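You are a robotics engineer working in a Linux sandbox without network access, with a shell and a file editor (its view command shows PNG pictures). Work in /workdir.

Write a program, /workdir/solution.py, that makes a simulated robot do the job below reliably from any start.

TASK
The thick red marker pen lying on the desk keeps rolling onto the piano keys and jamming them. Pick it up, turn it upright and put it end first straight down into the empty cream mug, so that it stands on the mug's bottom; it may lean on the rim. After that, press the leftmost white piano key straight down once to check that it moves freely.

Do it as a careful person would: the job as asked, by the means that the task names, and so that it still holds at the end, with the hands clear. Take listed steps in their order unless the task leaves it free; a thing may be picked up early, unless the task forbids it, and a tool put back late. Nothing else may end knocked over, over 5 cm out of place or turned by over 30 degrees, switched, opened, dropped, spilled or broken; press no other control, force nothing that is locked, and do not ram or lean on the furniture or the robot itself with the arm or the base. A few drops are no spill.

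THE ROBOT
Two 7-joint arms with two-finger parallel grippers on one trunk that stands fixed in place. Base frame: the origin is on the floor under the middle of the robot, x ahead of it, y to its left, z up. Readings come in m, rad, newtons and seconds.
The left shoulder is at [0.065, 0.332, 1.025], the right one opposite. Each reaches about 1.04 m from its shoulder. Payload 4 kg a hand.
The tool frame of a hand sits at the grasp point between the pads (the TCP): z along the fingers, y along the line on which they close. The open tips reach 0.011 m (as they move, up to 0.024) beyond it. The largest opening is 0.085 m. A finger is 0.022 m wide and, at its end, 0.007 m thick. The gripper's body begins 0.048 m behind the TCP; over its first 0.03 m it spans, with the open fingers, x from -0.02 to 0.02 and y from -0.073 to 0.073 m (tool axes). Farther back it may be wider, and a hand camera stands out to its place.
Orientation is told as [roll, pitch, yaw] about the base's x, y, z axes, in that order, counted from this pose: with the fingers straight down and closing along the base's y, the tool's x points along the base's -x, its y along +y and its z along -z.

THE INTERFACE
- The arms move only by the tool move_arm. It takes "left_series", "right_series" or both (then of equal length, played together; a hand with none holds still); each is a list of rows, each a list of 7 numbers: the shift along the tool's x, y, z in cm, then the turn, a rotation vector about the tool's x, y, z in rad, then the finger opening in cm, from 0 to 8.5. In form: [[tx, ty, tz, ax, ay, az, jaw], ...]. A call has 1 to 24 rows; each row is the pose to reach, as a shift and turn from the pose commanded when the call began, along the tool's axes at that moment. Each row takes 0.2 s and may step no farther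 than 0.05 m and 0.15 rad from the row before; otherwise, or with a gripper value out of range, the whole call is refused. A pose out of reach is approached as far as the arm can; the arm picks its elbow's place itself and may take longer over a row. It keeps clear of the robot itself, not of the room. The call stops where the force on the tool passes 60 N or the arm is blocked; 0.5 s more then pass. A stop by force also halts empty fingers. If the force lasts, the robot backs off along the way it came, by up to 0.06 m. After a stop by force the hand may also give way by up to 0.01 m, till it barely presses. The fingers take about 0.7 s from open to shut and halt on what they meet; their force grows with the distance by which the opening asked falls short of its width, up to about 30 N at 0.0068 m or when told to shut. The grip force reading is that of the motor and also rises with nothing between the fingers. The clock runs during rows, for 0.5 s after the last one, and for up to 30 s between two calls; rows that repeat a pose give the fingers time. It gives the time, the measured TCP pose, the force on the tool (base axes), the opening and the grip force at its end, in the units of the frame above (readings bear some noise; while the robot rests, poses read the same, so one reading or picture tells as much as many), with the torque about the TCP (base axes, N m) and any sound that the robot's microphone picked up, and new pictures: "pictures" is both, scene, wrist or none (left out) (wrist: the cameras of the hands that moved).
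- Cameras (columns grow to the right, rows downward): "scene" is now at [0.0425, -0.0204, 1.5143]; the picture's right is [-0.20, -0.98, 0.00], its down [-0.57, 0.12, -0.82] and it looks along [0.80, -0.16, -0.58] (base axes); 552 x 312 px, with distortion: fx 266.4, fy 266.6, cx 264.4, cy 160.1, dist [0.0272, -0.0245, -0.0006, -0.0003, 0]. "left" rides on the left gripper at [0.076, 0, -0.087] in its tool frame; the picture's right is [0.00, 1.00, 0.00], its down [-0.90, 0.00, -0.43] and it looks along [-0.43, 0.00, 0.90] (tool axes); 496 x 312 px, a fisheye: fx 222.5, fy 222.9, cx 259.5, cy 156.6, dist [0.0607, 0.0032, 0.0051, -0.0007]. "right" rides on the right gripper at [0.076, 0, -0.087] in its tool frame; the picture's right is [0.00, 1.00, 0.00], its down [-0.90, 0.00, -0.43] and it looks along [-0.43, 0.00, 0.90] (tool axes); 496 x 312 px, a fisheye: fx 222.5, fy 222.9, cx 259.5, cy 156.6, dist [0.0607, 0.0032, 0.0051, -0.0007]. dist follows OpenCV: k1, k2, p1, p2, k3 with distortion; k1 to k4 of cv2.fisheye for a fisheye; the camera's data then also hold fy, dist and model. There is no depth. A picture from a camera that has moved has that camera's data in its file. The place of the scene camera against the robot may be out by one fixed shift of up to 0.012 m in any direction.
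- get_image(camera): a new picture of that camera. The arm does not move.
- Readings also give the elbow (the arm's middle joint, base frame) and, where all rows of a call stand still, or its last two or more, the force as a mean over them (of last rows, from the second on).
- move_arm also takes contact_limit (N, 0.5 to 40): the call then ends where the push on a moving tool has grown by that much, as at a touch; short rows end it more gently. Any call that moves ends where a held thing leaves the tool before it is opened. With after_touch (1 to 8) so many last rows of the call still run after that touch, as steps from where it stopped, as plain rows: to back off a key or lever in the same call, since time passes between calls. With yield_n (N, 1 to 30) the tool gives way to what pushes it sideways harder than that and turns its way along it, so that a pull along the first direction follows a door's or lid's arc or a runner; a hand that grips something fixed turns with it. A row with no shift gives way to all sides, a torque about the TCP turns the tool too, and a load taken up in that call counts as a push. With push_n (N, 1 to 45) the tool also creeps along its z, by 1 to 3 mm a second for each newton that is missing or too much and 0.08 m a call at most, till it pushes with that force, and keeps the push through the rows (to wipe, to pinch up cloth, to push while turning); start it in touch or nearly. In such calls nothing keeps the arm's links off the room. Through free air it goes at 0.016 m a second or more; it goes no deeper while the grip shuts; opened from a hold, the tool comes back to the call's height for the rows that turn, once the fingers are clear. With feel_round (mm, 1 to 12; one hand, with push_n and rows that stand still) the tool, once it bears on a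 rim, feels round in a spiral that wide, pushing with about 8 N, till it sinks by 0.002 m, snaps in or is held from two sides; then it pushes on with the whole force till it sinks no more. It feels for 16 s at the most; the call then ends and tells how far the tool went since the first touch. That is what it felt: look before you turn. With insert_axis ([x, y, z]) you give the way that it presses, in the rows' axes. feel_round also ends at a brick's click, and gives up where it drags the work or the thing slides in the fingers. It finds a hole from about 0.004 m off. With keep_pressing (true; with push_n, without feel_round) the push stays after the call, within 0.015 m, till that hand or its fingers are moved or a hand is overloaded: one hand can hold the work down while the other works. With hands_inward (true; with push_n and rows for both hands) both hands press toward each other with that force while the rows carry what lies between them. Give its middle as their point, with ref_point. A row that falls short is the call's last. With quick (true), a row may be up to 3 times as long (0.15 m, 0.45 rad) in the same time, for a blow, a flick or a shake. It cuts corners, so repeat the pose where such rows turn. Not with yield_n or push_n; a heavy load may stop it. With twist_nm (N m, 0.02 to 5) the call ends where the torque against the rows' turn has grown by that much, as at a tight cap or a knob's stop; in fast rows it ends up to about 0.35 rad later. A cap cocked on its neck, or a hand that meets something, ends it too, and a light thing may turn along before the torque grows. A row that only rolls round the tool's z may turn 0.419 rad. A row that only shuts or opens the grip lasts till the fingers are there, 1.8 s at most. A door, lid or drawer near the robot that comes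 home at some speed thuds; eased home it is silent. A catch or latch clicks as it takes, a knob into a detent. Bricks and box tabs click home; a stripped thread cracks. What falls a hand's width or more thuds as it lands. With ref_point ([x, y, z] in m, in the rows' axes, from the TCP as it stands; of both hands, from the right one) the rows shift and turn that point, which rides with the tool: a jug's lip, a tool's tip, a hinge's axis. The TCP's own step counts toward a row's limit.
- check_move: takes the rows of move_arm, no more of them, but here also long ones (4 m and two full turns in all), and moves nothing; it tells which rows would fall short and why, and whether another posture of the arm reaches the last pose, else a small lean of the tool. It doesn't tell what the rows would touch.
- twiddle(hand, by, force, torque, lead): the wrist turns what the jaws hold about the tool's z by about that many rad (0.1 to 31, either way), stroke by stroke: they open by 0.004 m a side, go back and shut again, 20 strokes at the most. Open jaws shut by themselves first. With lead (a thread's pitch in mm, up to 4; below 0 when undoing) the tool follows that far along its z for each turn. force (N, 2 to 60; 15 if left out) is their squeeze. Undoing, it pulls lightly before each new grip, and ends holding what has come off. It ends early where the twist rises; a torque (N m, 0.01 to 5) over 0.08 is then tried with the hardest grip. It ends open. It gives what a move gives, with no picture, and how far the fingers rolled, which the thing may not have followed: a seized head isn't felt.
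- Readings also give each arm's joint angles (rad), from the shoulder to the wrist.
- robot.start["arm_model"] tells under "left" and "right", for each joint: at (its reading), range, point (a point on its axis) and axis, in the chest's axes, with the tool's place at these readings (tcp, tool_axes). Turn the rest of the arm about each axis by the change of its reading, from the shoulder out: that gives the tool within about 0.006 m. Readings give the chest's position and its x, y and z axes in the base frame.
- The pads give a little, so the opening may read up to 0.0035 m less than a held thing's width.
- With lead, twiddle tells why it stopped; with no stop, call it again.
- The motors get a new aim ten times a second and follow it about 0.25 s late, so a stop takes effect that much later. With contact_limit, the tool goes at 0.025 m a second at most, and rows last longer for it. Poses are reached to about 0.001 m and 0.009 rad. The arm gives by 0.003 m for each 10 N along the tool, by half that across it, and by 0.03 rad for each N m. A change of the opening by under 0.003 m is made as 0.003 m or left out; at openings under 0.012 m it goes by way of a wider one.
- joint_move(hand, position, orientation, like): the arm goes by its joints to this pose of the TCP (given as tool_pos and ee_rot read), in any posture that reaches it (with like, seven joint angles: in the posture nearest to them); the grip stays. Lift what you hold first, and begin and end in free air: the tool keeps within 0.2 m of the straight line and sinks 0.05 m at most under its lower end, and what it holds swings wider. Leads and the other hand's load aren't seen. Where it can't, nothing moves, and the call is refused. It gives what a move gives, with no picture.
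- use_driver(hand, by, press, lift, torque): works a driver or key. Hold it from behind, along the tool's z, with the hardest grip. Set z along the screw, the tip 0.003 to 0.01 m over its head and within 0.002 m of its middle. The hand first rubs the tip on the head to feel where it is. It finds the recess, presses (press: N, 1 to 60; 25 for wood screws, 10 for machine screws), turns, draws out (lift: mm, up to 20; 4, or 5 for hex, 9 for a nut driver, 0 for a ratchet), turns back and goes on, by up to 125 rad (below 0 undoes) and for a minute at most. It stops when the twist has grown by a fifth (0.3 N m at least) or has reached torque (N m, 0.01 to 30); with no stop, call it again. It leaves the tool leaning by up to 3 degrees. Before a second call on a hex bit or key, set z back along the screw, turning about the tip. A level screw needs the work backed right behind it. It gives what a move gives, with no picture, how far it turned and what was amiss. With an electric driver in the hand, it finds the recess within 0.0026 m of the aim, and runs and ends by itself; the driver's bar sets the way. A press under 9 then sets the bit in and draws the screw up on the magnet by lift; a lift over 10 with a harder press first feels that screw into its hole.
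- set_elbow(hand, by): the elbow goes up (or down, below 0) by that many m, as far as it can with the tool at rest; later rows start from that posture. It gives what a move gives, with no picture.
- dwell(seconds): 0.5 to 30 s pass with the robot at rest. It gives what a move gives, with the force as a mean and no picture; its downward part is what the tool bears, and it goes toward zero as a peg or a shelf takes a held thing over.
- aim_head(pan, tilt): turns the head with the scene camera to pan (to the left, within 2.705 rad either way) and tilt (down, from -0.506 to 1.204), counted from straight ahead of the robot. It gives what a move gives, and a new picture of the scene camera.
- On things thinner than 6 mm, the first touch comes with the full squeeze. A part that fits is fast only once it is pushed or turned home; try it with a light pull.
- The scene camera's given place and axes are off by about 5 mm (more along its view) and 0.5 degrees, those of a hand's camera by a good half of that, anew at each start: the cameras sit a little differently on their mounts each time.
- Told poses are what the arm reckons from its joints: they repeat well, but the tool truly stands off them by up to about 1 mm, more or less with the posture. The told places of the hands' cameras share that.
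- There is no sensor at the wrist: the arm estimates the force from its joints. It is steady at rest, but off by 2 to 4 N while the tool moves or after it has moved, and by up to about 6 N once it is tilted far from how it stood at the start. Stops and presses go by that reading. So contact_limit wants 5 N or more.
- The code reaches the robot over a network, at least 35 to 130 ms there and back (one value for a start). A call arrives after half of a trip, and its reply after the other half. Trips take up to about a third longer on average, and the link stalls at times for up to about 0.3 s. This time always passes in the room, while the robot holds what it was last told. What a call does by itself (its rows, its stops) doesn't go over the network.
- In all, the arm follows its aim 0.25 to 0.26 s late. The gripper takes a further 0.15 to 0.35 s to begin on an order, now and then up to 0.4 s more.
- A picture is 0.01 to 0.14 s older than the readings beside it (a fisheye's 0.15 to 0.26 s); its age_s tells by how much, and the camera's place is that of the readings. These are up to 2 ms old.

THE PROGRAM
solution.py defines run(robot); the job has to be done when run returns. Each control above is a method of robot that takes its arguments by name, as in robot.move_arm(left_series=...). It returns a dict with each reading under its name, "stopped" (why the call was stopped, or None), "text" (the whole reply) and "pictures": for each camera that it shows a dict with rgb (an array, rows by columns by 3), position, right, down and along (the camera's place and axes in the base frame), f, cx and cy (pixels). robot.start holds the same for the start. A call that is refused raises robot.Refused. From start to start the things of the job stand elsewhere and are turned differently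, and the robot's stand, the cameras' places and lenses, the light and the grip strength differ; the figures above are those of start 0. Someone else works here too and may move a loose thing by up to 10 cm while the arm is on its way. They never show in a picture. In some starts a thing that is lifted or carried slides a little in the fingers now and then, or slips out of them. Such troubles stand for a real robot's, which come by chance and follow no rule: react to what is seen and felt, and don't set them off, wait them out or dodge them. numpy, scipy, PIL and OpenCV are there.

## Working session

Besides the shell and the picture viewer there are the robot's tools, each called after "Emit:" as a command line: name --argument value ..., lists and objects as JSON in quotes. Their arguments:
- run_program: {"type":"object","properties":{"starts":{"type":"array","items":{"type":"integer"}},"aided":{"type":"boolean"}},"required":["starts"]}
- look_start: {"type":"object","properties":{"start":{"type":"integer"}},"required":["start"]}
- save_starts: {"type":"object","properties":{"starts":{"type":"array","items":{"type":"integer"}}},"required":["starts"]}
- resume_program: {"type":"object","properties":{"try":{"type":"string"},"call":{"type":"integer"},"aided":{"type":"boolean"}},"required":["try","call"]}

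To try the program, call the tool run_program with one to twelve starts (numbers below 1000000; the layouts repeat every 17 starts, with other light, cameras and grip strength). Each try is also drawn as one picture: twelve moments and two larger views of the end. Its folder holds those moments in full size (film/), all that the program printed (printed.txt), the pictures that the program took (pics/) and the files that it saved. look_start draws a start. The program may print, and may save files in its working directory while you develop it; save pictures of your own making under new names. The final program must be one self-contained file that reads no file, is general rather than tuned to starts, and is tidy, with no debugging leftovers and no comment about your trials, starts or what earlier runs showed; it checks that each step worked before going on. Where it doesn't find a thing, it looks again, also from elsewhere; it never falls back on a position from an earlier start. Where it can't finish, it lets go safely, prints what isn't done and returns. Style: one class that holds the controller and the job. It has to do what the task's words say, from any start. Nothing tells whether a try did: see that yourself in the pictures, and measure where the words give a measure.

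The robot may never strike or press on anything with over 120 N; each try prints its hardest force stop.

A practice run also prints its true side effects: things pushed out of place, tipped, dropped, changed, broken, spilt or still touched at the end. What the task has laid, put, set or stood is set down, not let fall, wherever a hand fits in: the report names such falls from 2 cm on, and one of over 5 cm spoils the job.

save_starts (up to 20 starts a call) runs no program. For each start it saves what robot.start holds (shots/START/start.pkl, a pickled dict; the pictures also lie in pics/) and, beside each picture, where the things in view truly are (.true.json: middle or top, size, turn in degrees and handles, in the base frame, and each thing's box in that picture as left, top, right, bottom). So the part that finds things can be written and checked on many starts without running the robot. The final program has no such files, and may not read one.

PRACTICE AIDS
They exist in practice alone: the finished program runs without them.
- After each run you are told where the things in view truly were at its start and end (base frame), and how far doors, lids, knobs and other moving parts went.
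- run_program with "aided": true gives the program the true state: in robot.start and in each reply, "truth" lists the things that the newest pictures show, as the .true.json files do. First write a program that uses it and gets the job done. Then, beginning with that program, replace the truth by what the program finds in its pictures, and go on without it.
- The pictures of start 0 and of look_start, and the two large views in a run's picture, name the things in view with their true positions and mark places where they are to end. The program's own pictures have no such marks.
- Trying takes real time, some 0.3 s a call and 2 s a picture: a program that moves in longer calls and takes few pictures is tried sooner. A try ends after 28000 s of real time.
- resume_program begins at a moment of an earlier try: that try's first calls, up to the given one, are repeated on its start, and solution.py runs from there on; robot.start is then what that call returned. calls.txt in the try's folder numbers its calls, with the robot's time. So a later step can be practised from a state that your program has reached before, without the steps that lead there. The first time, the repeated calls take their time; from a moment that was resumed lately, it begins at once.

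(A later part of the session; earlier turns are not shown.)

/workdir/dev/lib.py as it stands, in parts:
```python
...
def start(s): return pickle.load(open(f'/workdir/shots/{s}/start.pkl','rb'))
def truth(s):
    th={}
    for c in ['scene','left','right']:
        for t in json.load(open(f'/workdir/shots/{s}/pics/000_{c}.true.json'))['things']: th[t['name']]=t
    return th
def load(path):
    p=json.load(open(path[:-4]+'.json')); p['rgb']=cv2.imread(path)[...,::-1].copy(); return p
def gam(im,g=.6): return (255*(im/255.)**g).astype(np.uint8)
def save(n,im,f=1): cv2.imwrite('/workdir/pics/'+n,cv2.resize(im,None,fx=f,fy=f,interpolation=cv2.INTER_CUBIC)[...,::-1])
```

View /workdir/pics/z.png

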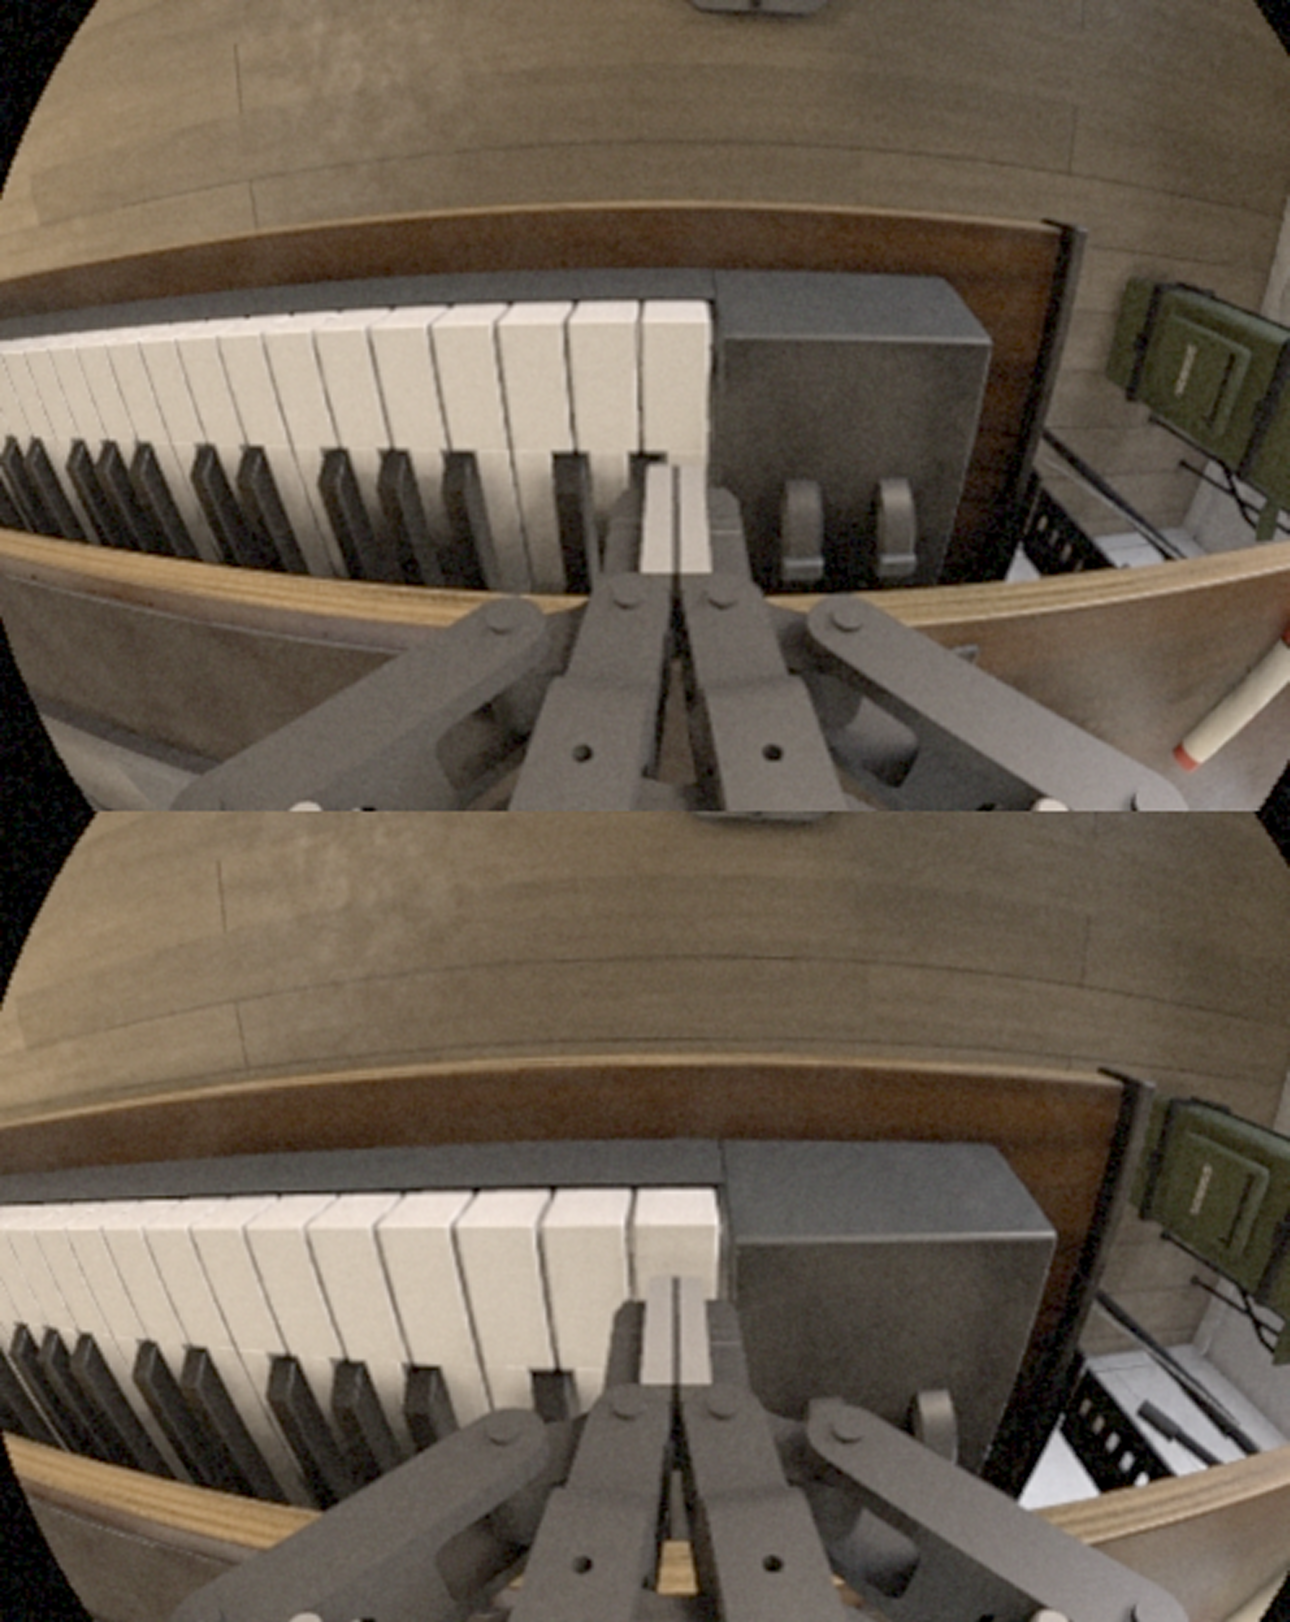

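```bash
cd /workdir; cat > dev/motion.py <<'E'
import numpy as np, pickle, time, json
from scipy.spatial.transform import Rotation
from scipy.optimize import least_squares
UP=np.array([0.,0,1]); DOWN_AXES=np.diag([-1.,1,-1])
PEN_LENGTH,PEN_RADIUS=.135,.009
MUG_RADIUS,MUG_HEIGHT,MUG_FLOOR=.039,.095,.01
HOLD=.03
def unit(v): v=np.asarray(v,float); return v/np.linalg.norm(v)
def turn(v): return Rotation.from_rotvec(v).as_matrix()
def rotvec(m): return Rotation.from_matrix(m).as_rotvec()
def axes(z,x):
    z=unit(z); x=unit(np.asarray(x,float)-z*np.dot(x,z)); return np.c_[x,np.cross(z,x),z]
def tip_reach(w): return .011+np.sqrt(.0575**2-(w/2-.0055)**2)-.044
CAM=np.array([.076,0,-.087]); CAMR=turn([0,-np.arcsin(.43),0])
def view(eye,at,up=UP):
    R=axes(np.subtract(at,eye),up)@CAMR.T
    return np.asarray(eye)-R@CAM,R
class M:
    def __init__(s,robot):
        s.robot=robot; s.now=dict(robot.start); s.jaw=dict(left=.085,right=.085); s.log=[dict(robot.start,tag='start')]
        s.model=robot.start['arm_model']; s.chest=np.array(robot.start['chest position'])
    def take(s,r,tag='',h='left'):
        s.now.update(r); s.log.append(dict(r,tag=tag,state={k:v for k,v in s.now.items() if k not in('pictures','text','truth')}))
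        if 'time' in r: print(f"{len(s.log)-1} {tag} t={r['time']} p={r[h+'_tool_pos']} F={r[h+'_wrist_force']} w={r[h+'_grip_width']} g={r[h+'_grasp_force']} q={r[h+'_joint angles']} stop={r['stopped']}",[l for l in r['text'].split('\n') if not l.startswith(('left_','right_','time','chest','head')) and 'joints allow' not in l])
        return r
    def pose(s,h): return np.array(s.now[h+'_tool_pos']),Rotation.from_euler('xyz',s.now[h+'_ee_rot']).as_matrix()@DOWN_AXES
    def q(s,h): return np.array(s.now[h+'_joint angles'])
    def chain(s,h,q):
        m=s.model[h]; R=np.eye(3); t=s.chest.copy(); P=[];A=[]
        ax=np.array(m['axis']); ax/=np.linalg.norm(ax,axis=1)[:,None]
        for a,p,Q in zip(ax,np.array(m['point']),turn(ax*(q-m['at'])[:,None])):
            P.append(R@p+t);A.append(R@a); t=t+R@(p-Q@p); R=R@Q
        return R@m['tcp']+t,R@np.array(m['tool_axes']).T,np.array(P),np.array(A)
    def ik(s,h,p,R,seed=None):
        lo,hi=np.array(s.model[h]['range']).T; lo=lo+[.15,.15,.15,.35,.15,.1,.15]; hi=hi-[.15,.15,.15,.1,.15,.1,.15]
        sh=s.chain(h,s.q(h))[2][1]; az=np.arctan2(*(p-sh)[1::-1])*s.model[h]['axis'][0][2]
        W=np.array([0,0,.02,0,.004,0,.002])
        def f(q):
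            a,B,_,_=s.chain(h,q); return np.r_[10*(a-p),3*rotvec(B@R.T),W*q]
        def J(q):
            a,B,P,A=s.chain(h,q); return np.vstack([10*np.cross(A,a-P).T,3*A.T,np.diag(W)])
        best=None
        for q0 in ([seed] if seed is not None else [[az,.5,0,1.3,0,.8,r] for r in (0,-2.3,2.3)]):
            r=least_squares(f,np.clip(q0,lo+1e-3,hi-1e-3),J,bounds=(lo,hi),max_nfev=40)
            if np.linalg.norm(r.fun[:6])<.015 and abs(r.x[2])<1.2 and (best is None or r.cost<best.cost): best=r
        return None if best is None else best.x
    def play(s,h,poses,tag='',**kw):
        while poses:
            p0,R0=s.pose(h); part,poses=poses[:24],poses[24:]
            rows=[[*map(float,100*R0.T@(p-p0)),*map(float,rotvec(R0.T@R)),100*s.jaw[h]] for p,R in part]
            r=s.take(s.robot.move_arm(**{h+'_series':rows},**kw),tag,h)
            if r['stopped']: break
        return r
    def line(s,h,p,R=None,step=.03,tag='',jaw=None,**kw):
        p0,R0=s.pose(h); R=R0 if R is None else R; w=rotvec(R@R0.T)
        if jaw is not None: s.jaw[h]=jaw
        n=int(max(1,np.ceil(np.linalg.norm(p-p0)/step),np.ceil(np.linalg.norm(w)/.12)))
        return s.play(h,[(p0+(p-p0)*k/n,turn(w*k/n)@R0) for k in range(1,n+1)],tag,**kw)
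    def swing(s,h,p,R,q=None,tag=''):
        q=s.ik(h,p,R) if q is None else q
        print('   want',q.round(2))
        return s.take(s.robot.joint_move(hand=h,position=[*map(float,p)],orientation=[*map(float,Rotation.from_matrix(R@DOWN_AXES).as_euler('xyz'))],like=[*map(float,q)]),tag,h)
    def grip(s,h,w,tag=''):
        s.jaw[h]=w
        return s.take(s.robot.move_arm(**{h+'_series':[[0,0,0,0,0,0,100*w]]*2}),tag,h)
    def pic(s,c,tag=''): return s.take(s.robot.get_image(camera=c),tag)
    def dump(s): pickle.dump(s.log,open('log.pkl','wb'))
    def body(s,w):
        t=tip_reach(w); b=[]
        for y in (-1,1):
            for x in (-1,1):
                b+=[(.008*x,y*(w/2+.004),t-.004,.004),(.006*x,y*(w/2+.007),t-.022,.008),(.009*x,y*(w/2+.024),t-.051,.009),(.009*x,y*(w/4+.043),t/2-.061,.009),(.009*x,y*.06,-.075,.009)]
            b+=[(.06,.03*y,-.155,.025)]
        b+=[(.08,0,-.097,.032)]+[(0,0,z,.045) for z in np.arange(-.095,-.32,-.04)]
        return np.array(b)
    def clearance(s,p,R,w,mug,hd):
        b=s.body(w); P=p+b[:,:3]@R.T; out=1
        for c,r in ((mug,MUG_RADIUS),(mug+hd*.045,.015),(mug+hd*.065,.015)):
            d=np.linalg.norm(P[:,:2]-c[:2],axis=1)-r; z=P[:,2]-mug[2]-MUG_HEIGHT
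            out=min(out,(np.where(z>0,np.hypot(np.maximum(d,0),z),d)-b[:,3]).min())
        return out
    def grasp_pose(s,c,u,a,b,w):
        # u: toward the free end
        z=turn(u*b)@(-UP*np.cos(a)+u*np.sin(a)); R=axes(z,-u)
        g=c-u*(PEN_LENGTH/2-HOLD)
        low=max((R@[x,y*(PEN_RADIUS+.007),0])@-UP for x in(-.011,.011) for y in(-1,1))
        d=(PEN_RADIUS-.0015-low)/(-z[2])
        return g-z*(tip_reach(2*PEN_RADIUS)-d),R
    def place_axes(s,mug,a):
        sh=s.chain('left',s.q('left'))[2][1]; o=unit((mug-sh)*[1,1,0])
        return axes(o*np.cos(a)-UP*np.sin(a),UP)
    def plan(s,c,u0,mug,hd):
        C=[]; sh=s.chain('left',s.q('left'))[2][1]; left=np.cross(UP,unit((c-sh)*[1,1,0]))
        for a in np.radians([0,10,15,20,25,30,38]):
            Rp=s.place_axes(mug,a)
            if s.ik('left',mug+UP*.235,Rp) is None: continue
            for u in (u0,-u0):
                for b in np.radians([0,-8,8,-16,16]):
                    p,R=s.grasp_pose(c,u,a,b,.04)
                    cl=min(s.clearance(p-R[:,2]*k,R,.045,mug,hd) for k in(0,.03,.06,.09))
                    reach=np.linalg.norm(p+UP*.03-R[:,2]*.31-sh)
                    cost=abs(a-.35)*2+abs(b)*6+max(0,.03-cl)*150+max(0,-R[:,2]@left)*3+max(0,reach-.66)*20
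                    if cl>.002 and reach<.73: C.append((cost,a,b,u,p,R,cl,reach))
        for cost,a,b,u,p,R,cl,reach in sorted(C,key=lambda c:c[0]):
            q=s.ik('left',p,R)
            if q is None: continue
            qh=s.ik('left',p-R[:,2]*.09,R,q)
            if qh is None: continue
            print(f'plan cost {cost:.2f} a {np.degrees(a):.0f} b {np.degrees(b):.0f} u {u.round(2)} clear {cl:.3f} reach {reach:.3f} q {q.round(2)} qh {qh.round(2)}')
            return a,b,u,p,R,qh
def mug_truth(t):
    y=np.radians(t['yaw']); hd=np.array([np.cos(y),np.sin(y),0])
    return np.array([*t['centre'][:2],t['foot_top_z'][0]])-hd*.019,hd
def pen_truth(t):
    y=np.radians(t['yaw']); return np.array(t['centre']),np.array([np.cos(y),np.sin(y),0])
E
cd dev; cat > t_plan.py <<'E'
from lib import *; from motion import *
class Rb: pass
for k in range(17):
    r=Rb(); r.start=start(k); m=M(r); T=truth(k); t=time.time()
    mug,hd=mug_truth(T['mug']); c,u=pen_truth(T['marker pen'])
    print(k,end=' '); P=m.plan(c,u,mug,hd)
    a=P[0]; print('    place',m.ik('left',mug+UP*.235,m.place_axes(mug,a)).round(2),m.ik('left',mug+UP*.115,m.place_axes(mug,a)).round(2),round(time.time()-t,1))
for h,e in (('left',(.36,.38,1.33)),('right',(.42,-.33,1.35)),('right',(.6,-.2,1.3))):
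    p,R=view(e,(.75,.17,.95)); print(p,m.ik(h,p,R))
E
python t_plan.py
```

```text
0 plan cost 0.20 a 20 b 0 u [ 0.93 -0.37  0.  ] clear 0.206 reach 0.553 q [ 0.15  0.53  0.05  1.49 -0.16  0.79 -2.77] qh [ 0.11  0.4   0.01  1.43 -0.12  0.98 -2.81]
    place [ 0.18  0.69 -0.01  1.13 -0.03  0.1   0.04] [ 0.18  0.81 -0.    1.31  0.03 -0.2  -0.02] 1.2
1 plan cost 0.27 a 20 b 0 u [ 0.79 -0.62 -0.  ] clear 0.151 reach 0.555 q [ 0.32  0.53  0.01  1.5  -0.17  0.79 -2.69] qh [ 0.29  0.39  0.01  1.44 -0.15  0.99 -2.7 ]
    place [ 0.22  0.55 -0.03  1.39  0.03 -0.02 -0.01] [ 0.24  0.69 -0.    1.56  0.04 -0.33 -0.03] 0.8
2 plan cost 0.07 a 20 b 0 u [ 0.03  1.   -0.  ] clear 0.254 reach 0.664 q [0.45 0.82 0.   0.95 0.32 1.52 1.12] qh [0.49 0.85 0.01 0.62 0.32 1.82 1.17]
    place [ 0.15  0.92 -0.    0.67 -0.02  0.33  0.02] [ 0.14  1.   -0.01  0.91 -0.01  0.02  0.02] 0.7
3 plan cost 0.31 a 20 b 0 u [ 0.77 -0.64  0.  ] clear 0.164 reach 0.558 q [ 0.3   0.54  0.01  1.49 -0.2   0.81 -2.62] qh [ 0.27  0.4   0.01  1.42 -0.17  1.01 -2.64]
    place [ 0.25  0.69 -0.01  1.13 -0.05  0.1   0.06] [ 0.25  0.81 -0.    1.31  0.04 -0.2  -0.04] 0.7
4 plan cost 1.18 a 25 b 0 u [ 0.31 -0.95  0.  ] clear 0.032 reach 0.649 q [ 0.09  0.79 -0.01  1.04 -0.43  1.16 -1.84] qh [ 0.03  0.72 -0.01  0.92 -0.41  1.36 -1.86]
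    place [ 0.23  0.51 -0.01  1.37 -0.06  0.12  0.07] [ 0.23  0.64 -0.01  1.57  0.05 -0.2  -0.04] 0.7
5 plan cost 0.03 a 20 b 0 u [ 0.33  0.95 -0.  ] clear 0.082 reach 0.661 q [0.52 0.81 0.   0.96 0.34 1.44 1.33] qh [0.57 0.82 0.01 0.69 0.34 1.71 1.37]
    place [ 0.19  0.39 -0.01  1.66  0.05 -0.13 -0.05] [ 0.19  0.56 -0.    1.83  0.02 -0.47 -0.01] 1.0
6 plan cost 0.00 a 20 b 0 u [0.47 0.88 0.  ] clear 0.157 reach 0.648 q [0.65 0.76 0.   1.07 0.35 1.38 1.33] qh [0.7  0.75 0.   0.82 0.34 1.64 1.37]
    place [ 0.28  0.53 -0.03  1.42  0.04 -0.03 -0.03] [ 0.29  0.68 -0.    1.59  0.03 -0.35 -0.03] 1.0
7 plan cost 0.00 a 20 b 0 u [0.97 0.22 0.  ] clear 0.250 reach 0.473 q [ 0.33  0.33 -0.01  1.82  0.29  0.71  2.38] qh [ 0.38  0.19 -0.    1.72  0.24  0.96  2.42]
    place [ 0.15  0.55 -0.03  1.39  0.03 -0.02 -0.01] [ 0.16  0.69 -0.    1.56  0.03 -0.33 -0.03] 0.9
8 plan cost 0.51 a 20 b 0 u [ 0.66 -0.75 -0.  ] clear 0.227 reach 0.504 q [ 0.15  0.41  0.    1.7  -0.32  0.79 -2.23] qh [ 0.1   0.28  0.    1.61 -0.28  1.02 -2.26]
    place [ 0.31  0.57 -0.03  1.35  0.01 -0.    0.01] [ 0.33  0.71 -0.    1.52  0.04 -0.31 -0.03] 0.6
9 plan cost 0.35 a 20 b 0 u [ 0.75 -0.66  0.  ] clear 0.165 reach 0.546 q [ 0.26  0.52  0.01  1.52 -0.22  0.8  -2.55] qh [ 0.23  0.38  0.01  1.45 -0.2   1.01 -2.57]
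    place [ 0.2   0.57 -0.01  1.35  0.   -0.    0.  ] [ 0.2   0.71 -0.    1.52  0.01 -0.31 -0.01] 0.7
10 plan cost 0.00 a 20 b 0 u [ 1.    0.09 -0.  ] clear 0.132 reach 0.526 q [ 0.33  0.47 -0.01  1.6   0.21  0.76  2.59] qh [ 0.36  0.33 -0.01  1.53  0.18  0.97  2.61]
    place [ 0.16  0.44 -0.    1.57  0.02 -0.09 -0.02] [ 0.16  0.6  -0.    1.74  0.01 -0.43 -0.01] 0.9
11 plan cost 0.70 a 0 b 0 u [ 0.02 -1.    0.  ] clear 0.156 reach 0.657 q [ 0.16  0.78  0.01  0.99 -0.01  1.38 -1.75] qh [ 0.16  0.76  0.01  0.73 -0.    1.65 -1.75]
    place [ 0.15  0.76 -0.    1.36  0.01 -0.55 -0.01] [ 0.15  0.94 -0.    1.43  0.   -0.81 -0.  ] 1.1
12 plan cost 0.00 a 20 b 0 u [0.82 0.57 0.  ] clear 0.278 reach 0.570 q [0.44 0.56 0.   1.44 0.36 0.99 1.91] qh [ 0.49  0.46 -0.    1.32  0.33  1.21  1.94]
    place [ 0.23  0.86 -0.    0.79 -0.03  0.26  0.04] [ 0.22  0.95 -0.02  1.01  0.04 -0.04 -0.02] 0.9
13 plan cost 0.26 a 15 b 0 u [ 0.16  0.99 -0.  ] clear 0.185 reach 0.664 q [0.63 0.8  0.   0.97 0.23 1.49 1.07] qh [0.66 0.82 0.   0.65 0.23 1.79 1.11]
    place [ 0.26  0.63 -0.01  1.32  0.06 -0.13 -0.06] [ 0.27  0.78 -0.    1.47  0.03 -0.42 -0.02] 0.8
14 plan cost 0.07 a 20 b 0 u [ 0.95 -0.33 -0.  ] clear 0.138 reach 0.545 q [ 0.34  0.5   0.17  1.56 -0.18  0.75 -2.9 ] qh [ 0.41  0.36  0.27  1.5  -0.18  0.96 -2.9 ]
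    place [ 0.35  0.53 -0.02  1.42  0.04 -0.03 -0.02] [ 0.36  0.68 -0.    1.59  0.03 -0.35 -0.02] 1.2
15 plan cost 1.55 a 38 b 0 u [ 0.97 -0.24  0.  ] clear 0.025 reach 0.592 q [ 0.11  0.72  0.03  1.32 -0.27  0.46 -2.79] qh [ 0.08  0.53  0.01  1.43 -0.22  0.55 -2.82]
    place [ 0.26  0.56 -0.    1.09 -0.02  0.58  0.02] [ 0.25  0.64 -0.    1.35 -0.03  0.25  0.04] 0.8
16 plan cost 0.00 a 20 b 0 u [ 0.99 -0.14 -0.  ] clear 0.197 reach 0.524 q [ 0.31  0.46 -0.01  1.62  0.1   0.72  2.89] qh [ 0.33  0.31 -0.01  1.55  0.09  0.93  2.9 ]
    place [ 0.19  0.57 -0.02  1.35  0.   -0.    0.01] [ 0.2   0.71 -0.    1.52  0.03 -0.31 -0.03] 0.8
[0.41643782 0.3496104  1.23389462] [-1.04162468 -0.25302965  0.00738391  2.20725855 -1.33271958  1.44699683
  1.93576478]
[ 0.46140921 -0.26725877  1.2622856 ] [-6.96549547e-01  4.72393479e-02 -1.47585363e-03  1.98062095e+00
 -1.39205431e+00  1.60658539e+00  2.03916101e+00]
[ 0.62369477 -0.14155291  1.20321418] [-0.20577479  0.41773342 -0.01819421  1.55360028 -1.37827328  1.28591205
  1.91708179]
```

```bash
cd /workdir; cat > dev/aided.py <<'E'
from motion import *
class A(M):
    def truth(s):
        T={}
        for r in s.log:
            for t in r.get('truth') or []: T[t['name']]=t
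        return T
    def show(s):
        T=s.truth(); print('     pen',T['marker pen']['centre'],T['marker pen']['yaw'],T['marker pen']['tilt'],T['marker pen']['foot_top_z'],'mug',T['mug']['centre'])
    def pics(s,cs,tag):
        for c in cs: s.pic(c,tag)
        s.show()
    def arc(s,h,p,R,q,tag=''):
        q0=s.q(h); p0,R0=s.pose(h); n=40
        P=[s.chain(h,q0+(q-q0)*k/n)[:2] for k in range(n+1)]
        print('   arc z',np.round([a[0][2] for a in P[::5]],3))
        n=int(np.abs(q-q0).sum()/.15)+2
        P=[(p0+(p-p0)*k/n,s.chain(h,q0+(q-q0)*k/n)[1]) for k in range(1,n)]+[(p,R)]
        print('   want',q.round(2))
        return s.play(h,P,tag)
    def ready(s):
        s.swing('left',np.array([.45,.34,1.2]),axes([.92,-.16,-.36],UP),tag='ready')
    def job(s):
        s.ready()
        s.swing('right',*view((.42,-.33,1.35),(.75,.17,.95)),tag='readyR')
        s.take(s.robot.aim_head(pan=.1,tilt=.7),'survey')
        s.pics(['left','right'],'survey')
        for attempt in range(4):
            if s.pick() and s.place(): break
            s.jaw['left']=.085; s.line('left',s.pose('left')[0]*[1,1,0]+UP*1.17,tag='up'); s.ready(); s.pics(['left','right','scene'],'survey')
        s.key()
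        s.pics(['left','scene'],'end')
    def pick(s):
        for k in range(3):
            T=s.truth(); mug,hd=mug_truth(T['mug']); c,u=pen_truth(T['marker pen'])
            a,b,u,p,R,qh=s.plan(c,u,mug,hd)
            s.swing('left',p-R[:,2]*.09,R,qh,tag='pre')
            s.pics(['left','scene'],'pre')
            if np.linalg.norm(s.truth()['marker pen']['centre']-c)<.005: break
        s.a=a
        s.line('left',p-R[:,2]*.03,R,jaw=.05,tag='near',step=.02); s.pics(['left'],'near')
        if np.linalg.norm(s.truth()['marker pen']['centre']-c)>.005: return False
        s.line('left',p+UP*.006,R,step=.01,tag='low',jaw=.04)
        r=s.line('left',p-UP*.012,R,step=.0012,tag='touch',contact_limit=7)
        print('   touch at',(s.pose('left')[0]-p).round(4))
        s.line('left',p,R,tag='back'); s.pics(['left'],'at')
        s.grip('left',0,'close'); s.pics(['left'],'closed')
        r=s.line('left',p+UP*.04,R,step=.01,tag='lift'); s.pics(['left'],'lift')
        r=s.line('left',p+UP*.13,R,step=.02,tag='lift2'); s.pics(['left','scene'],'lift2')
        s.tipoff=R.T@(c+u*PEN_LENGTH/2-p)
        return s.now['left_grip_width']>.008
    def place(s):
        mug,hd=mug_truth(s.truth()['mug']); R=s.place_axes(mug,s.a); o=unit(R[:,2]*[1,1,0])
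        p=mug+UP*(MUG_HEIGHT+.03)-R@s.tipoff
        s.line('right',*view((.6,-.2,1.3),mug+UP*.1),tag='watch')
        p1=p-o*.1
        r=s.arc('left',p1,R,s.ik('left',p1,R),tag='carry'); s.pics(['left','right','scene'],'carried')
        if s.now['left_grip_width']<.008: return False
        for k in range(3):
            mug,hd=mug_truth(s.truth()['mug']); p=mug+UP*(MUG_HEIGHT+.02)-R@s.tipoff
            s.line('left',p,R,step=.02,tag='hover'); s.pics(['left','right','scene'],'hover')
            if s.now['left_grip_width']<.008: return False
            if np.linalg.norm(mug_truth(s.truth()['mug'])[0]-mug)<.005: break
        p=mug+UP*MUG_FLOOR-R@s.tipoff
        s.line('left',p+UP*.02,R,step=.005,tag='in',contact_limit=8); s.pics(['right'],'in')
        s.line('left',p-UP*.015,R,step=.0015,tag='bottom',contact_limit=7); print('   bottom at',(s.pose('left')[0]-p).round(4)); s.pics(['right'],'bottom')
        s.line('left',p+UP*.001,R,tag='ease')
        s.grip('left',.05,'open'); s.pics(['right','left'],'open')
        s.line('left',p-R[:,2]*.03+UP*.05,R,step=.01,tag='out')
        s.line('left',p-R[:,2]*.2+UP*.05,R,tag='out',jaw=.085); s.pics(['right','left','scene'],'out')
        s.ready()
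        return True
    def key(s):
        k=np.array(s.truth()['bottom c piano key']['handles'][0])-[.007,0,0]; R=DOWN_AXES; h='right'
        s.jaw[h]=0
        s.swing(h,k+[0,0,.24],R,tag='key'); s.line(h,k+[.0,0,.2],R,tag='key'); s.pic(h,'key')
        s.line(h,k+[.025,-.03,.11],R,tag='key'); s.pic(h,'key')
        s.line(h,k+[0,0,.045],R,tag='key',step=.02); s.pic(h,'keylow')
        s.line(h,k+[0,0,.024-.015],R,tag='press',step=.0015,contact_limit=6); s.pic(h,'pressed'); print('   tip',s.pose(h)[0][2]-.0242, s.truth()['bottom c piano key']['now'],s.truth()['bottom d piano key']['now'])
        s.line(h,k+[0,0,.045],R,tag='keyup',step=.01); s.pic(h,'keyup')
        s.line(h,k+[-.05,0,.25],R,tag='keyup')
def run(robot):
    a=A(robot)
    try: a.job()
    finally: a.dump()
E
cat > solution.py <<'E'
import sys,contextlib
sys.path.insert(0,'/workdir/dev')
import aided
def run(robot):
    with open('out.txt','w') as f, contextlib.redirect_stdout(f): aided.run(robot)
E
```

```text
(no output)
```

Emit:
run_program --starts '[0]' --aided true

```text
start 0: the program ran to its end; ended at 94 s after 59 calls; force stops 0; side effects: none; picture: runs/004_start0/film.png
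truly, at the start (base frame, m): marker pen middle [0.692, 0.214, 0.939], turned -22.0 degrees; mug middle [0.909, 0.154, 0.977], turned -93.0 degrees; bottom c piano key middle [0.574, -0.082, 0.869], turned to -0.0 degrees (shut 0.0, open 4.0); bottom d piano key middle [0.574, -0.107, 0.869], turned to -0.0 degrees (shut 0.0, open 4.0); bottom e piano key middle [0.574, -0.133, 0.869], turned to -0.0 degrees (shut 0.0, open 4.0); bottom f piano key middle [0.573, -0.152, 0.869], turned to -0.0 degrees (shut 0.0, open 4.0); bottom g piano key middle [0.572, -0.177, 0.869], turned to -0.0 degrees (shut 0.0, open 4.0); bottom a piano key middle [0.572, -0.202, 0.869], turned to -0.0 degrees (shut 0.0, open 4.0); bottom d sharp piano key middle [0.61, -0.121, 0.878], turned to -0.0 degrees (shut 0.0, open 4.0); bottom c sharp piano key middle [0.61, -0.093, 0.878], turned to -0.0 degrees (shut 0.0, open 4.0); bottom b piano key middle [0.573, -0.227, 0.869], turned to -0.0 degrees (shut 0.0, open 4.0); bottom f sharp piano key middle [0.61, -0.163, 0.878], turned to -0.0 degrees (shut 0.0, open 4.0); modulation wheel middle [0.598, -0.039, 0.874], turned to 0.0 degrees (shut 0.0, open 40.0); bottom g sharp piano key middle [0.61, -0.189, 0.878], turned to -0.0 degrees (shut 0.0, open 4.0); low c piano key middle [0.574, -0.246, 0.869], turned to -0.0 degrees (shut 0.0, open 4.0); pitch wheel middle [0.598, -0.004, 0.874], turned to 0.0 degrees (shut 0.0, open 40.0)
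truly, at the end (base frame, m): marker pen middle [0.913, 0.172, 1.004], turned -15.0 degrees; mug middle [0.909, 0.154, 0.977], turned -93.0 degrees; bottom c piano key middle [0.574, -0.082, 0.869], turned to -0.0 degrees (shut 0.0, open 4.0); bottom d piano key middle [0.574, -0.107, 0.869], turned to -0.0 degrees (shut 0.0, open 4.0); bottom e piano key middle [0.574, -0.133, 0.869], turned to -0.0 degrees (shut 0.0, open 4.0); bottom c sharp piano key middle [0.61, -0.093, 0.878], turned to -0.0 degrees (shut 0.0, open 4.0); modulation wheel middle [0.598, -0.039, 0.874], turned to 0.0 degrees (shut 0.0, open 40.0); bottom f piano key middle [0.573, -0.152, 0.869], turned to -0.0 degrees (shut 0.0, open 4.0); bottom d sharp piano key middle [0.61, -0.121, 0.878], turned to -0.0 degrees (shut 0.0, open 4.0); bottom g piano key middle [0.572, -0.177, 0.869], turned to -0.0 degrees (shut 0.0, open 4.0); pitch wheel middle [0.598, -0.004, 0.874], turned to 0.0 degrees (shut 0.0, open 40.0); bottom f sharp piano key middle [0.61, -0.163, 0.878], turned to -0.0 degrees (shut 0.0, open 4.0); bottom a piano key middle [0.572, -0.202, 0.869], turned to -0.0 degrees (shut 0.0, open 4.0); bottom g sharp piano key middle [0.61, -0.189, 0.878], turned to -0.0 degrees (shut 0.0, open 4.0); bottom b piano key middle [0.573, -0.227, 0.869], turned to -0.0 degrees (shut 0.0, open 4.0); bottom a sharp piano key middle [0.61, -0.216, 0.878], turned to -0.0 degrees (shut 0.0, open 4.0)
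truly, parts that move: bottom c piano key turns from 0 (shut) to 4 (open) degrees: -0 at the start, -0 to 3.7 on the way, -0 at the end; bottom d piano key turns from 0 (shut) to 4 (open) degrees: -0 at the start, -0 to -0 on the way, -0 at the end; bottom e piano key turns from 0 (shut) to 4 (open) degrees: -0 at the start, -0 to -0 on the way, -0 at the end; bottom f piano key turns from 0 (shut) to 4 (open) degrees: -0 at the start, -0 to -0 on the way, -0 at the end; bottom g piano key turns from 0 (shut) to 4 (open) degrees: -0 at the start, -0 to -0 on the way, -0 at the end; bottom a piano key turns from 0 (shut) to 4 (open) degrees: -0 at the start, -0 to -0 on the way, -0 at the end; bottom d sharp piano key turns from 0 (shut) to 4 (open) degrees: -0 at the start, -0 to -0 on the way, -0 at the end; bottom c sharp piano key turns from 0 (shut) to 4 (open) degrees: -0 at the start, -0 to -0 on the way, -0 at the end
```

```bash
cd /workdir/runs/004_start0; grep -v '^     pen' out.txt | cut -c1-330
```

```text
   want [-0.47 -0.44  0.03  2.32 -1.35  0.63  1.59]
1 ready t=5.2 p=[0.4501, 0.3407, 1.2002] F=[-3.5, 0.4, -1.7] w=0.0852 g=0.0 q=[-0.478, -0.438, 0.023, 2.313, -1.344, 0.634, 1.585] stop=None []
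   want [-0.7   0.05 -0.    1.98 -1.39  1.61  2.04]
2 readyR t=10.1 p=[0.4615, -0.268, 1.2623] F=[-3.5, 3.0, -1.4] w=0.0852 g=0.0 q=[-0.56, 0.044, 0.145, 1.986, -1.396, 1.616, 2.04] stop=None []
3 survey t=11.4 p=[0.45, 0.3403, 1.2002] F=[-2.4, 0.7, -0.5] w=0.0852 g=0.0 q=[-0.478, -0.438, 0.023, 2.313, -1.342, 0.634, 1.585] stop=None []
plan cost 0.20 a 20 b 0 u [ 0.93 -0.37  0.  ] clear 0.206 reach 0.560 q [ 0.14  0.53  0.04  1.49 -0.16  0.79 -2.77] qh [ 0.11  0.4   0.01  1.43 -0.12  0.98 -2.81]
   want [ 0.11  0.4   0.01  1.43 -0.12  0.98 -2.81]
6 pre t=25.7 p=[0.6219, 0.2424, 1.0422] F=[-3.1, -0.9, -1.0] w=0.0852 g=0.1 q=[0.138, 0.396, 0.056, 1.433, -0.143, 0.986, -2.789] stop=None []
9 near t=27.1 p=[0.6416, 0.2339, 0.9869] F=[-2.8, 0.5, 0.6] w=0.0504 g=0.0 q=[0.15, 0.483, 0.056, 1.477, -0.159, 0.852, -2.779] stop=None []
11 low t=28.5 p=[0.6507, 0.2312, 0.9643] F=[-3.0, 0.9, 0.8] w=0.0403 g=0.2 q=[0.154, 0.525, 0.056, 1.484, -0.168, 0.805, -2.772] stop=None []
12 touch t=32.1 p=[0.6505, 0.2306, 0.9541] F=[-2.6, 1.5, 2.1] w=0.0403 g=0.0 q=[0.15, 0.536, 0.052, 1.504, -0.176, 0.771, -2.754] stop=stopped in row 15 (left hand): the force on the tool changed by as much as was asked; the commanded pose now lies on the row's line, as far along as the tool got ["stopped in row 15 (left hand): 
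   touch at [-0.0003 -0.0001 -0.0041]
13 back t=32.8 p=[0.652, 0.2305, 0.9583] F=[-4.8, 0.8, -1.0] w=0.0403 g=0.0 q=[0.155, 0.532, 0.059, 1.494, -0.175, 0.782, -2.766] stop=None []
15 close t=34.3 p=[0.651, 0.2307, 0.958] F=[-4.3, -0.5, -0.2] w=0.0168 g=29.7 q=[0.155, 0.531, 0.059, 1.497, -0.175, 0.78, -2.765] stop=None []
17 lift t=36.0 p=[0.6506, 0.2304, 0.9984] F=[-3.4, -0.6, -2.2] w=0.0168 g=29.7 q=[0.166, 0.492, 0.077, 1.424, -0.166, 0.892, -2.782] stop=None []
19 lift2 t=37.6 p=[0.6512, 0.2313, 1.0883] F=[-3.3, 0.0, -1.8] w=0.0168 g=30.0 q=[0.175, 0.452, 0.101, 1.196, -0.159, 1.169, -2.805] stop=None []
22 watch t=40.2 p=[0.6527, -0.1361, 1.2182] F=[-2.4, 3.0, -2.6] w=0.0852 g=0.0 q=[-0.182, 0.349, -0.087, 1.841, -1.862, 1.042, 2.258] stop=None []
   arc z [1.088 1.086 1.088 1.094 1.103 1.115 1.13  1.148 1.167]
   want [ 0.16  0.42 -0.01  1.6   0.09 -0.1  -0.08]
23 carry t=45.7 p=[0.7513, 0.2061, 1.1443] F=[-5.5, 0.9, -2.9] w=0.0168 g=29.9 q=[0.051, 0.375, -0.209, 1.511, 0.424, 0.326, -1.262] stop=None []
24 carry t=48.3 p=[0.7932, 0.1951, 1.1671] F=[-3.0, 1.3, -2.9] w=0.0168 g=30.3 q=[0.363, 0.422, 0.274, 1.609, 0.792, -0.155, -0.866] stop=None []
28 hover t=50.4 p=[0.8911, 0.1767, 1.1564] F=[-5.1, -0.5, -3.0] w=0.0168 g=29.5 q=[0.117, 0.658, -0.115, 1.229, 0.906, 0.056, -0.84] stop=None []
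32 in t=54.9 p=[0.8903, 0.1765, 1.0712] F=[-3.0, 0.0, -2.5] w=0.0168 g=29.8 q=[0.389, 0.752, 0.386, 1.372, 0.735, -0.255, -0.935] stop=None []
34 bottom t=59.6 p=[0.8907, 0.1769, 1.0507] F=[-4.9, 0.8, -1.9] w=0.0168 g=29.5 q=[0.429, 0.792, 0.461, 1.403, 0.635, -0.33, -0.888] stop=stopped in row 20 (left hand): the force on the tool changed by as much as was asked; the commanded pose now lies on the row's line, as far along as the tool got ["stopped in row 20 (left hand
   bottom at [-0.0005  0.0003 -0.0013]
36 ease t=60.5 p=[0.8918, 0.1768, 1.0523] F=[-5.2, -0.7, -4.4] w=0.0168 g=30.0 q=[0.414, 0.785, 0.431, 1.388, 0.674, -0.297, -0.901] stop=None []
37 open t=62.0 p=[0.8918, 0.1762, 1.0531] F=[-6.0, -0.4, -3.8] w=0.0497 g=0.0 q=[0.414, 0.785, 0.429, 1.386, 0.674, -0.295, -0.901] stop=None []
40 out t=64.2 p=[0.8638, 0.182, 1.1118] F=[-5.0, -0.9, -2.8] w=0.0497 g=0.0 q=[0.358, 0.639, 0.311, 1.431, 0.782, -0.199, -0.92] stop=None []
41 out t=66.2 p=[0.7064, 0.2127, 1.1692] F=[-3.4, 2.0, -4.5] w=0.0852 g=0.0 q=[0.609, 0.241, 0.545, 1.89, 0.66, -0.243, -0.728] stop=None []
   want [-0.47 -0.44  0.03  2.32 -1.35  0.63  1.59]
45 ready t=74.0 p=[0.4502, 0.34, 1.1999] F=[-3.1, 2.2, -4.1] w=0.0852 g=0.1 q=[-0.468, -0.44, 0.026, 2.314, -1.346, 0.625, 1.58] stop=None []
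   want [ 0.48  0.55 -0.01  0.87  0.    1.72  2.66]
46 key t=80.3 p=[0.5298, -0.0839, 1.1202] F=[-1.5, 1.2, -0.9] w=0.0852 g=0.2 q=[0.478, 0.55, -0.005, 0.874, 0.003, 1.717, 2.655] stop=None []
47 key t=81.8 p=[0.53, -0.0846, 1.0801] F=[-0.2, 1.0, 0.4] w=0.0 g=23.7 q=[0.471, 0.541, -0.017, 1.018, 0.012, 1.585, 2.656] stop=None []
49 key t=83.3 p=[0.5548, -0.1133, 0.9893] F=[-0.7, 1.5, 0.2] w=0.0 g=24.4 q=[0.387, 0.592, -0.035, 1.222, 0.016, 1.326, 2.723] stop=None []
51 key t=84.8 p=[0.5301, -0.0839, 0.926] F=[-0.8, 0.9, 1.3] w=0.0 g=24.3 q=[0.447, 0.621, -0.052, 1.382, 0.031, 1.134, 2.642] stop=None []
53 press t=90.4 p=[0.5305, -0.0838, 0.8949] F=[-0.8, 0.7, 1.6] w=0.0 g=19.6 q=[0.449, 0.66, -0.058, 1.422, 0.045, 1.061, 2.628] stop=stopped in row 24 (right hand): the force on the tool changed by as much as was asked; the commanded pose now lies on the row's line, as far along as the tool got ['heard: click', "stopped in row 2
   tip 0.8707 3.7 -0.0
55 keyup t=91.9 p=[0.53, -0.0848, 0.9256] F=[-1.5, 2.1, -0.8] w=0.0 g=24.0 q=[0.436, 0.625, -0.068, 1.379, 0.04, 1.141, 2.63] stop=None []
57 keyup t=94.2 p=[0.4799, -0.0828, 1.1301] F=[0.2, -0.4, -1.4] w=0.0 g=24.2 q=[0.483, 0.431, -0.08, 1.038, 0.031, 1.674, 2.587] stop=None []
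```

View /workdir/runs/004_start0/film.png

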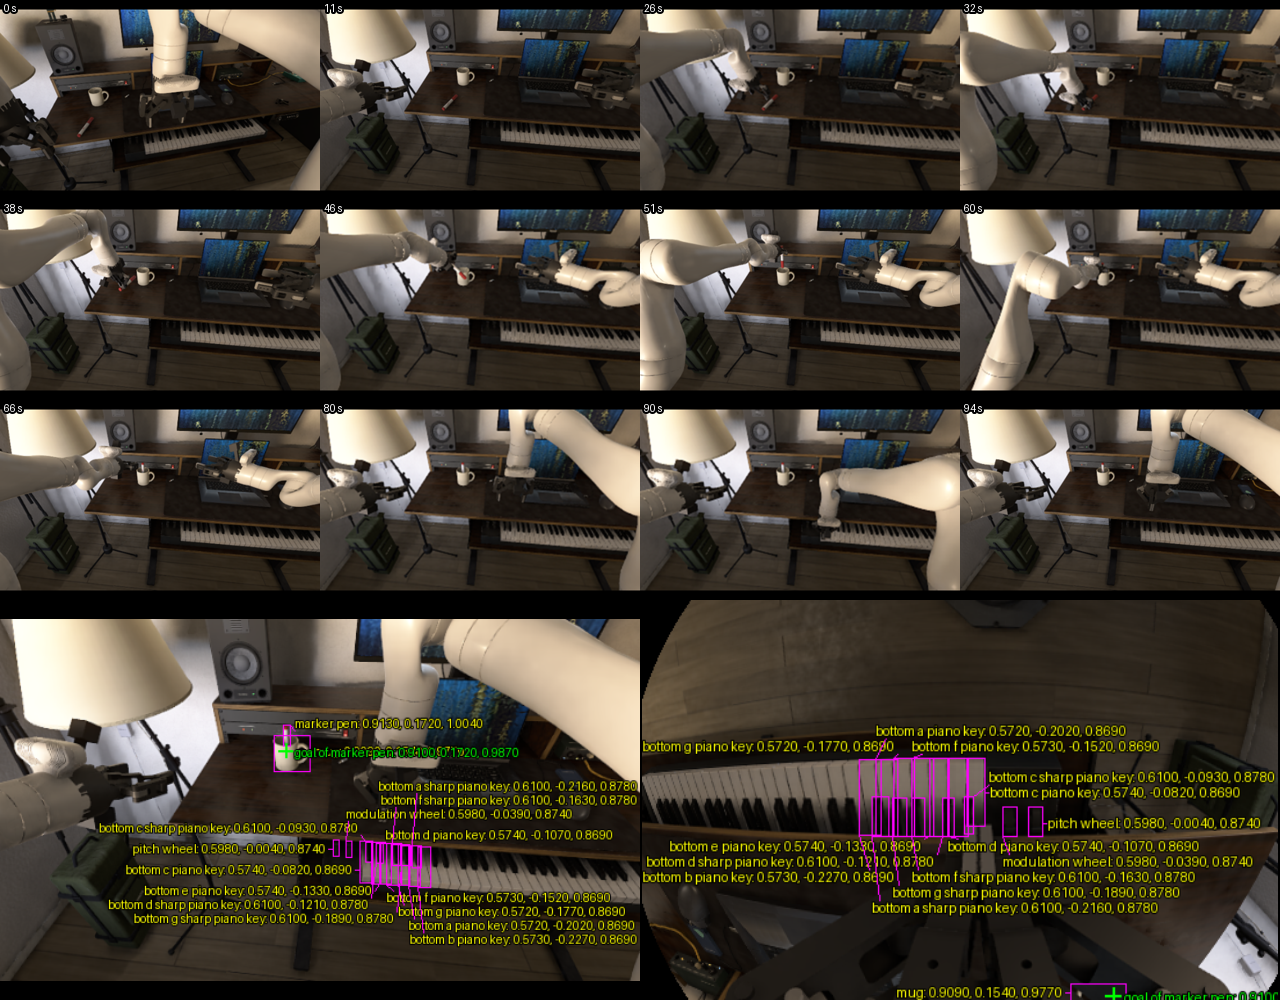

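```bash
cd /workdir/dev; cat > mont.py <<'E'
from lib import *
import sys,glob
def logs(run): return pickle.load(open(glob.glob(f'/workdir/runs/{run}*/log.pkl')[0],'rb'))
def mont(ims,n,name='z.png'):
    ims=list(ims)
    while len(ims)%n: ims.append(ims[0]*0)
    save(name,np.vstack([np.hstack(ims[i:i+n]) for i in range(0,len(ims),n)]))
if __name__=='__main__':
    L=logs(sys.argv[1]); tags=sys.argv[2].split(','); ims=[]
    for i,r in enumerate(L):
        for c,p in (r.get('pictures') or {}).items():
            if r['tag'] in tags or r['tag']+':'+c in tags or str(i) in tags:
                im=gam(p['rgb'],.7); w=im.shape[1]; im=np.ascontiguousarray(im[:,(w-496)//2:(w+496)//2])
                ims.append(cv2.putText(im,f"{i} {r['tag']} {c}",(5,20),0,.6,(0,255,0),2))
    mont(ims,int(sys.argv[3]) if len(sys.argv)>3 else 3)
E
python mont.py 004 survey,pre:left,near,at,lift,carried:left,carried:right,hover,bottom,out:left,out:right
```

```text
(no output)
```

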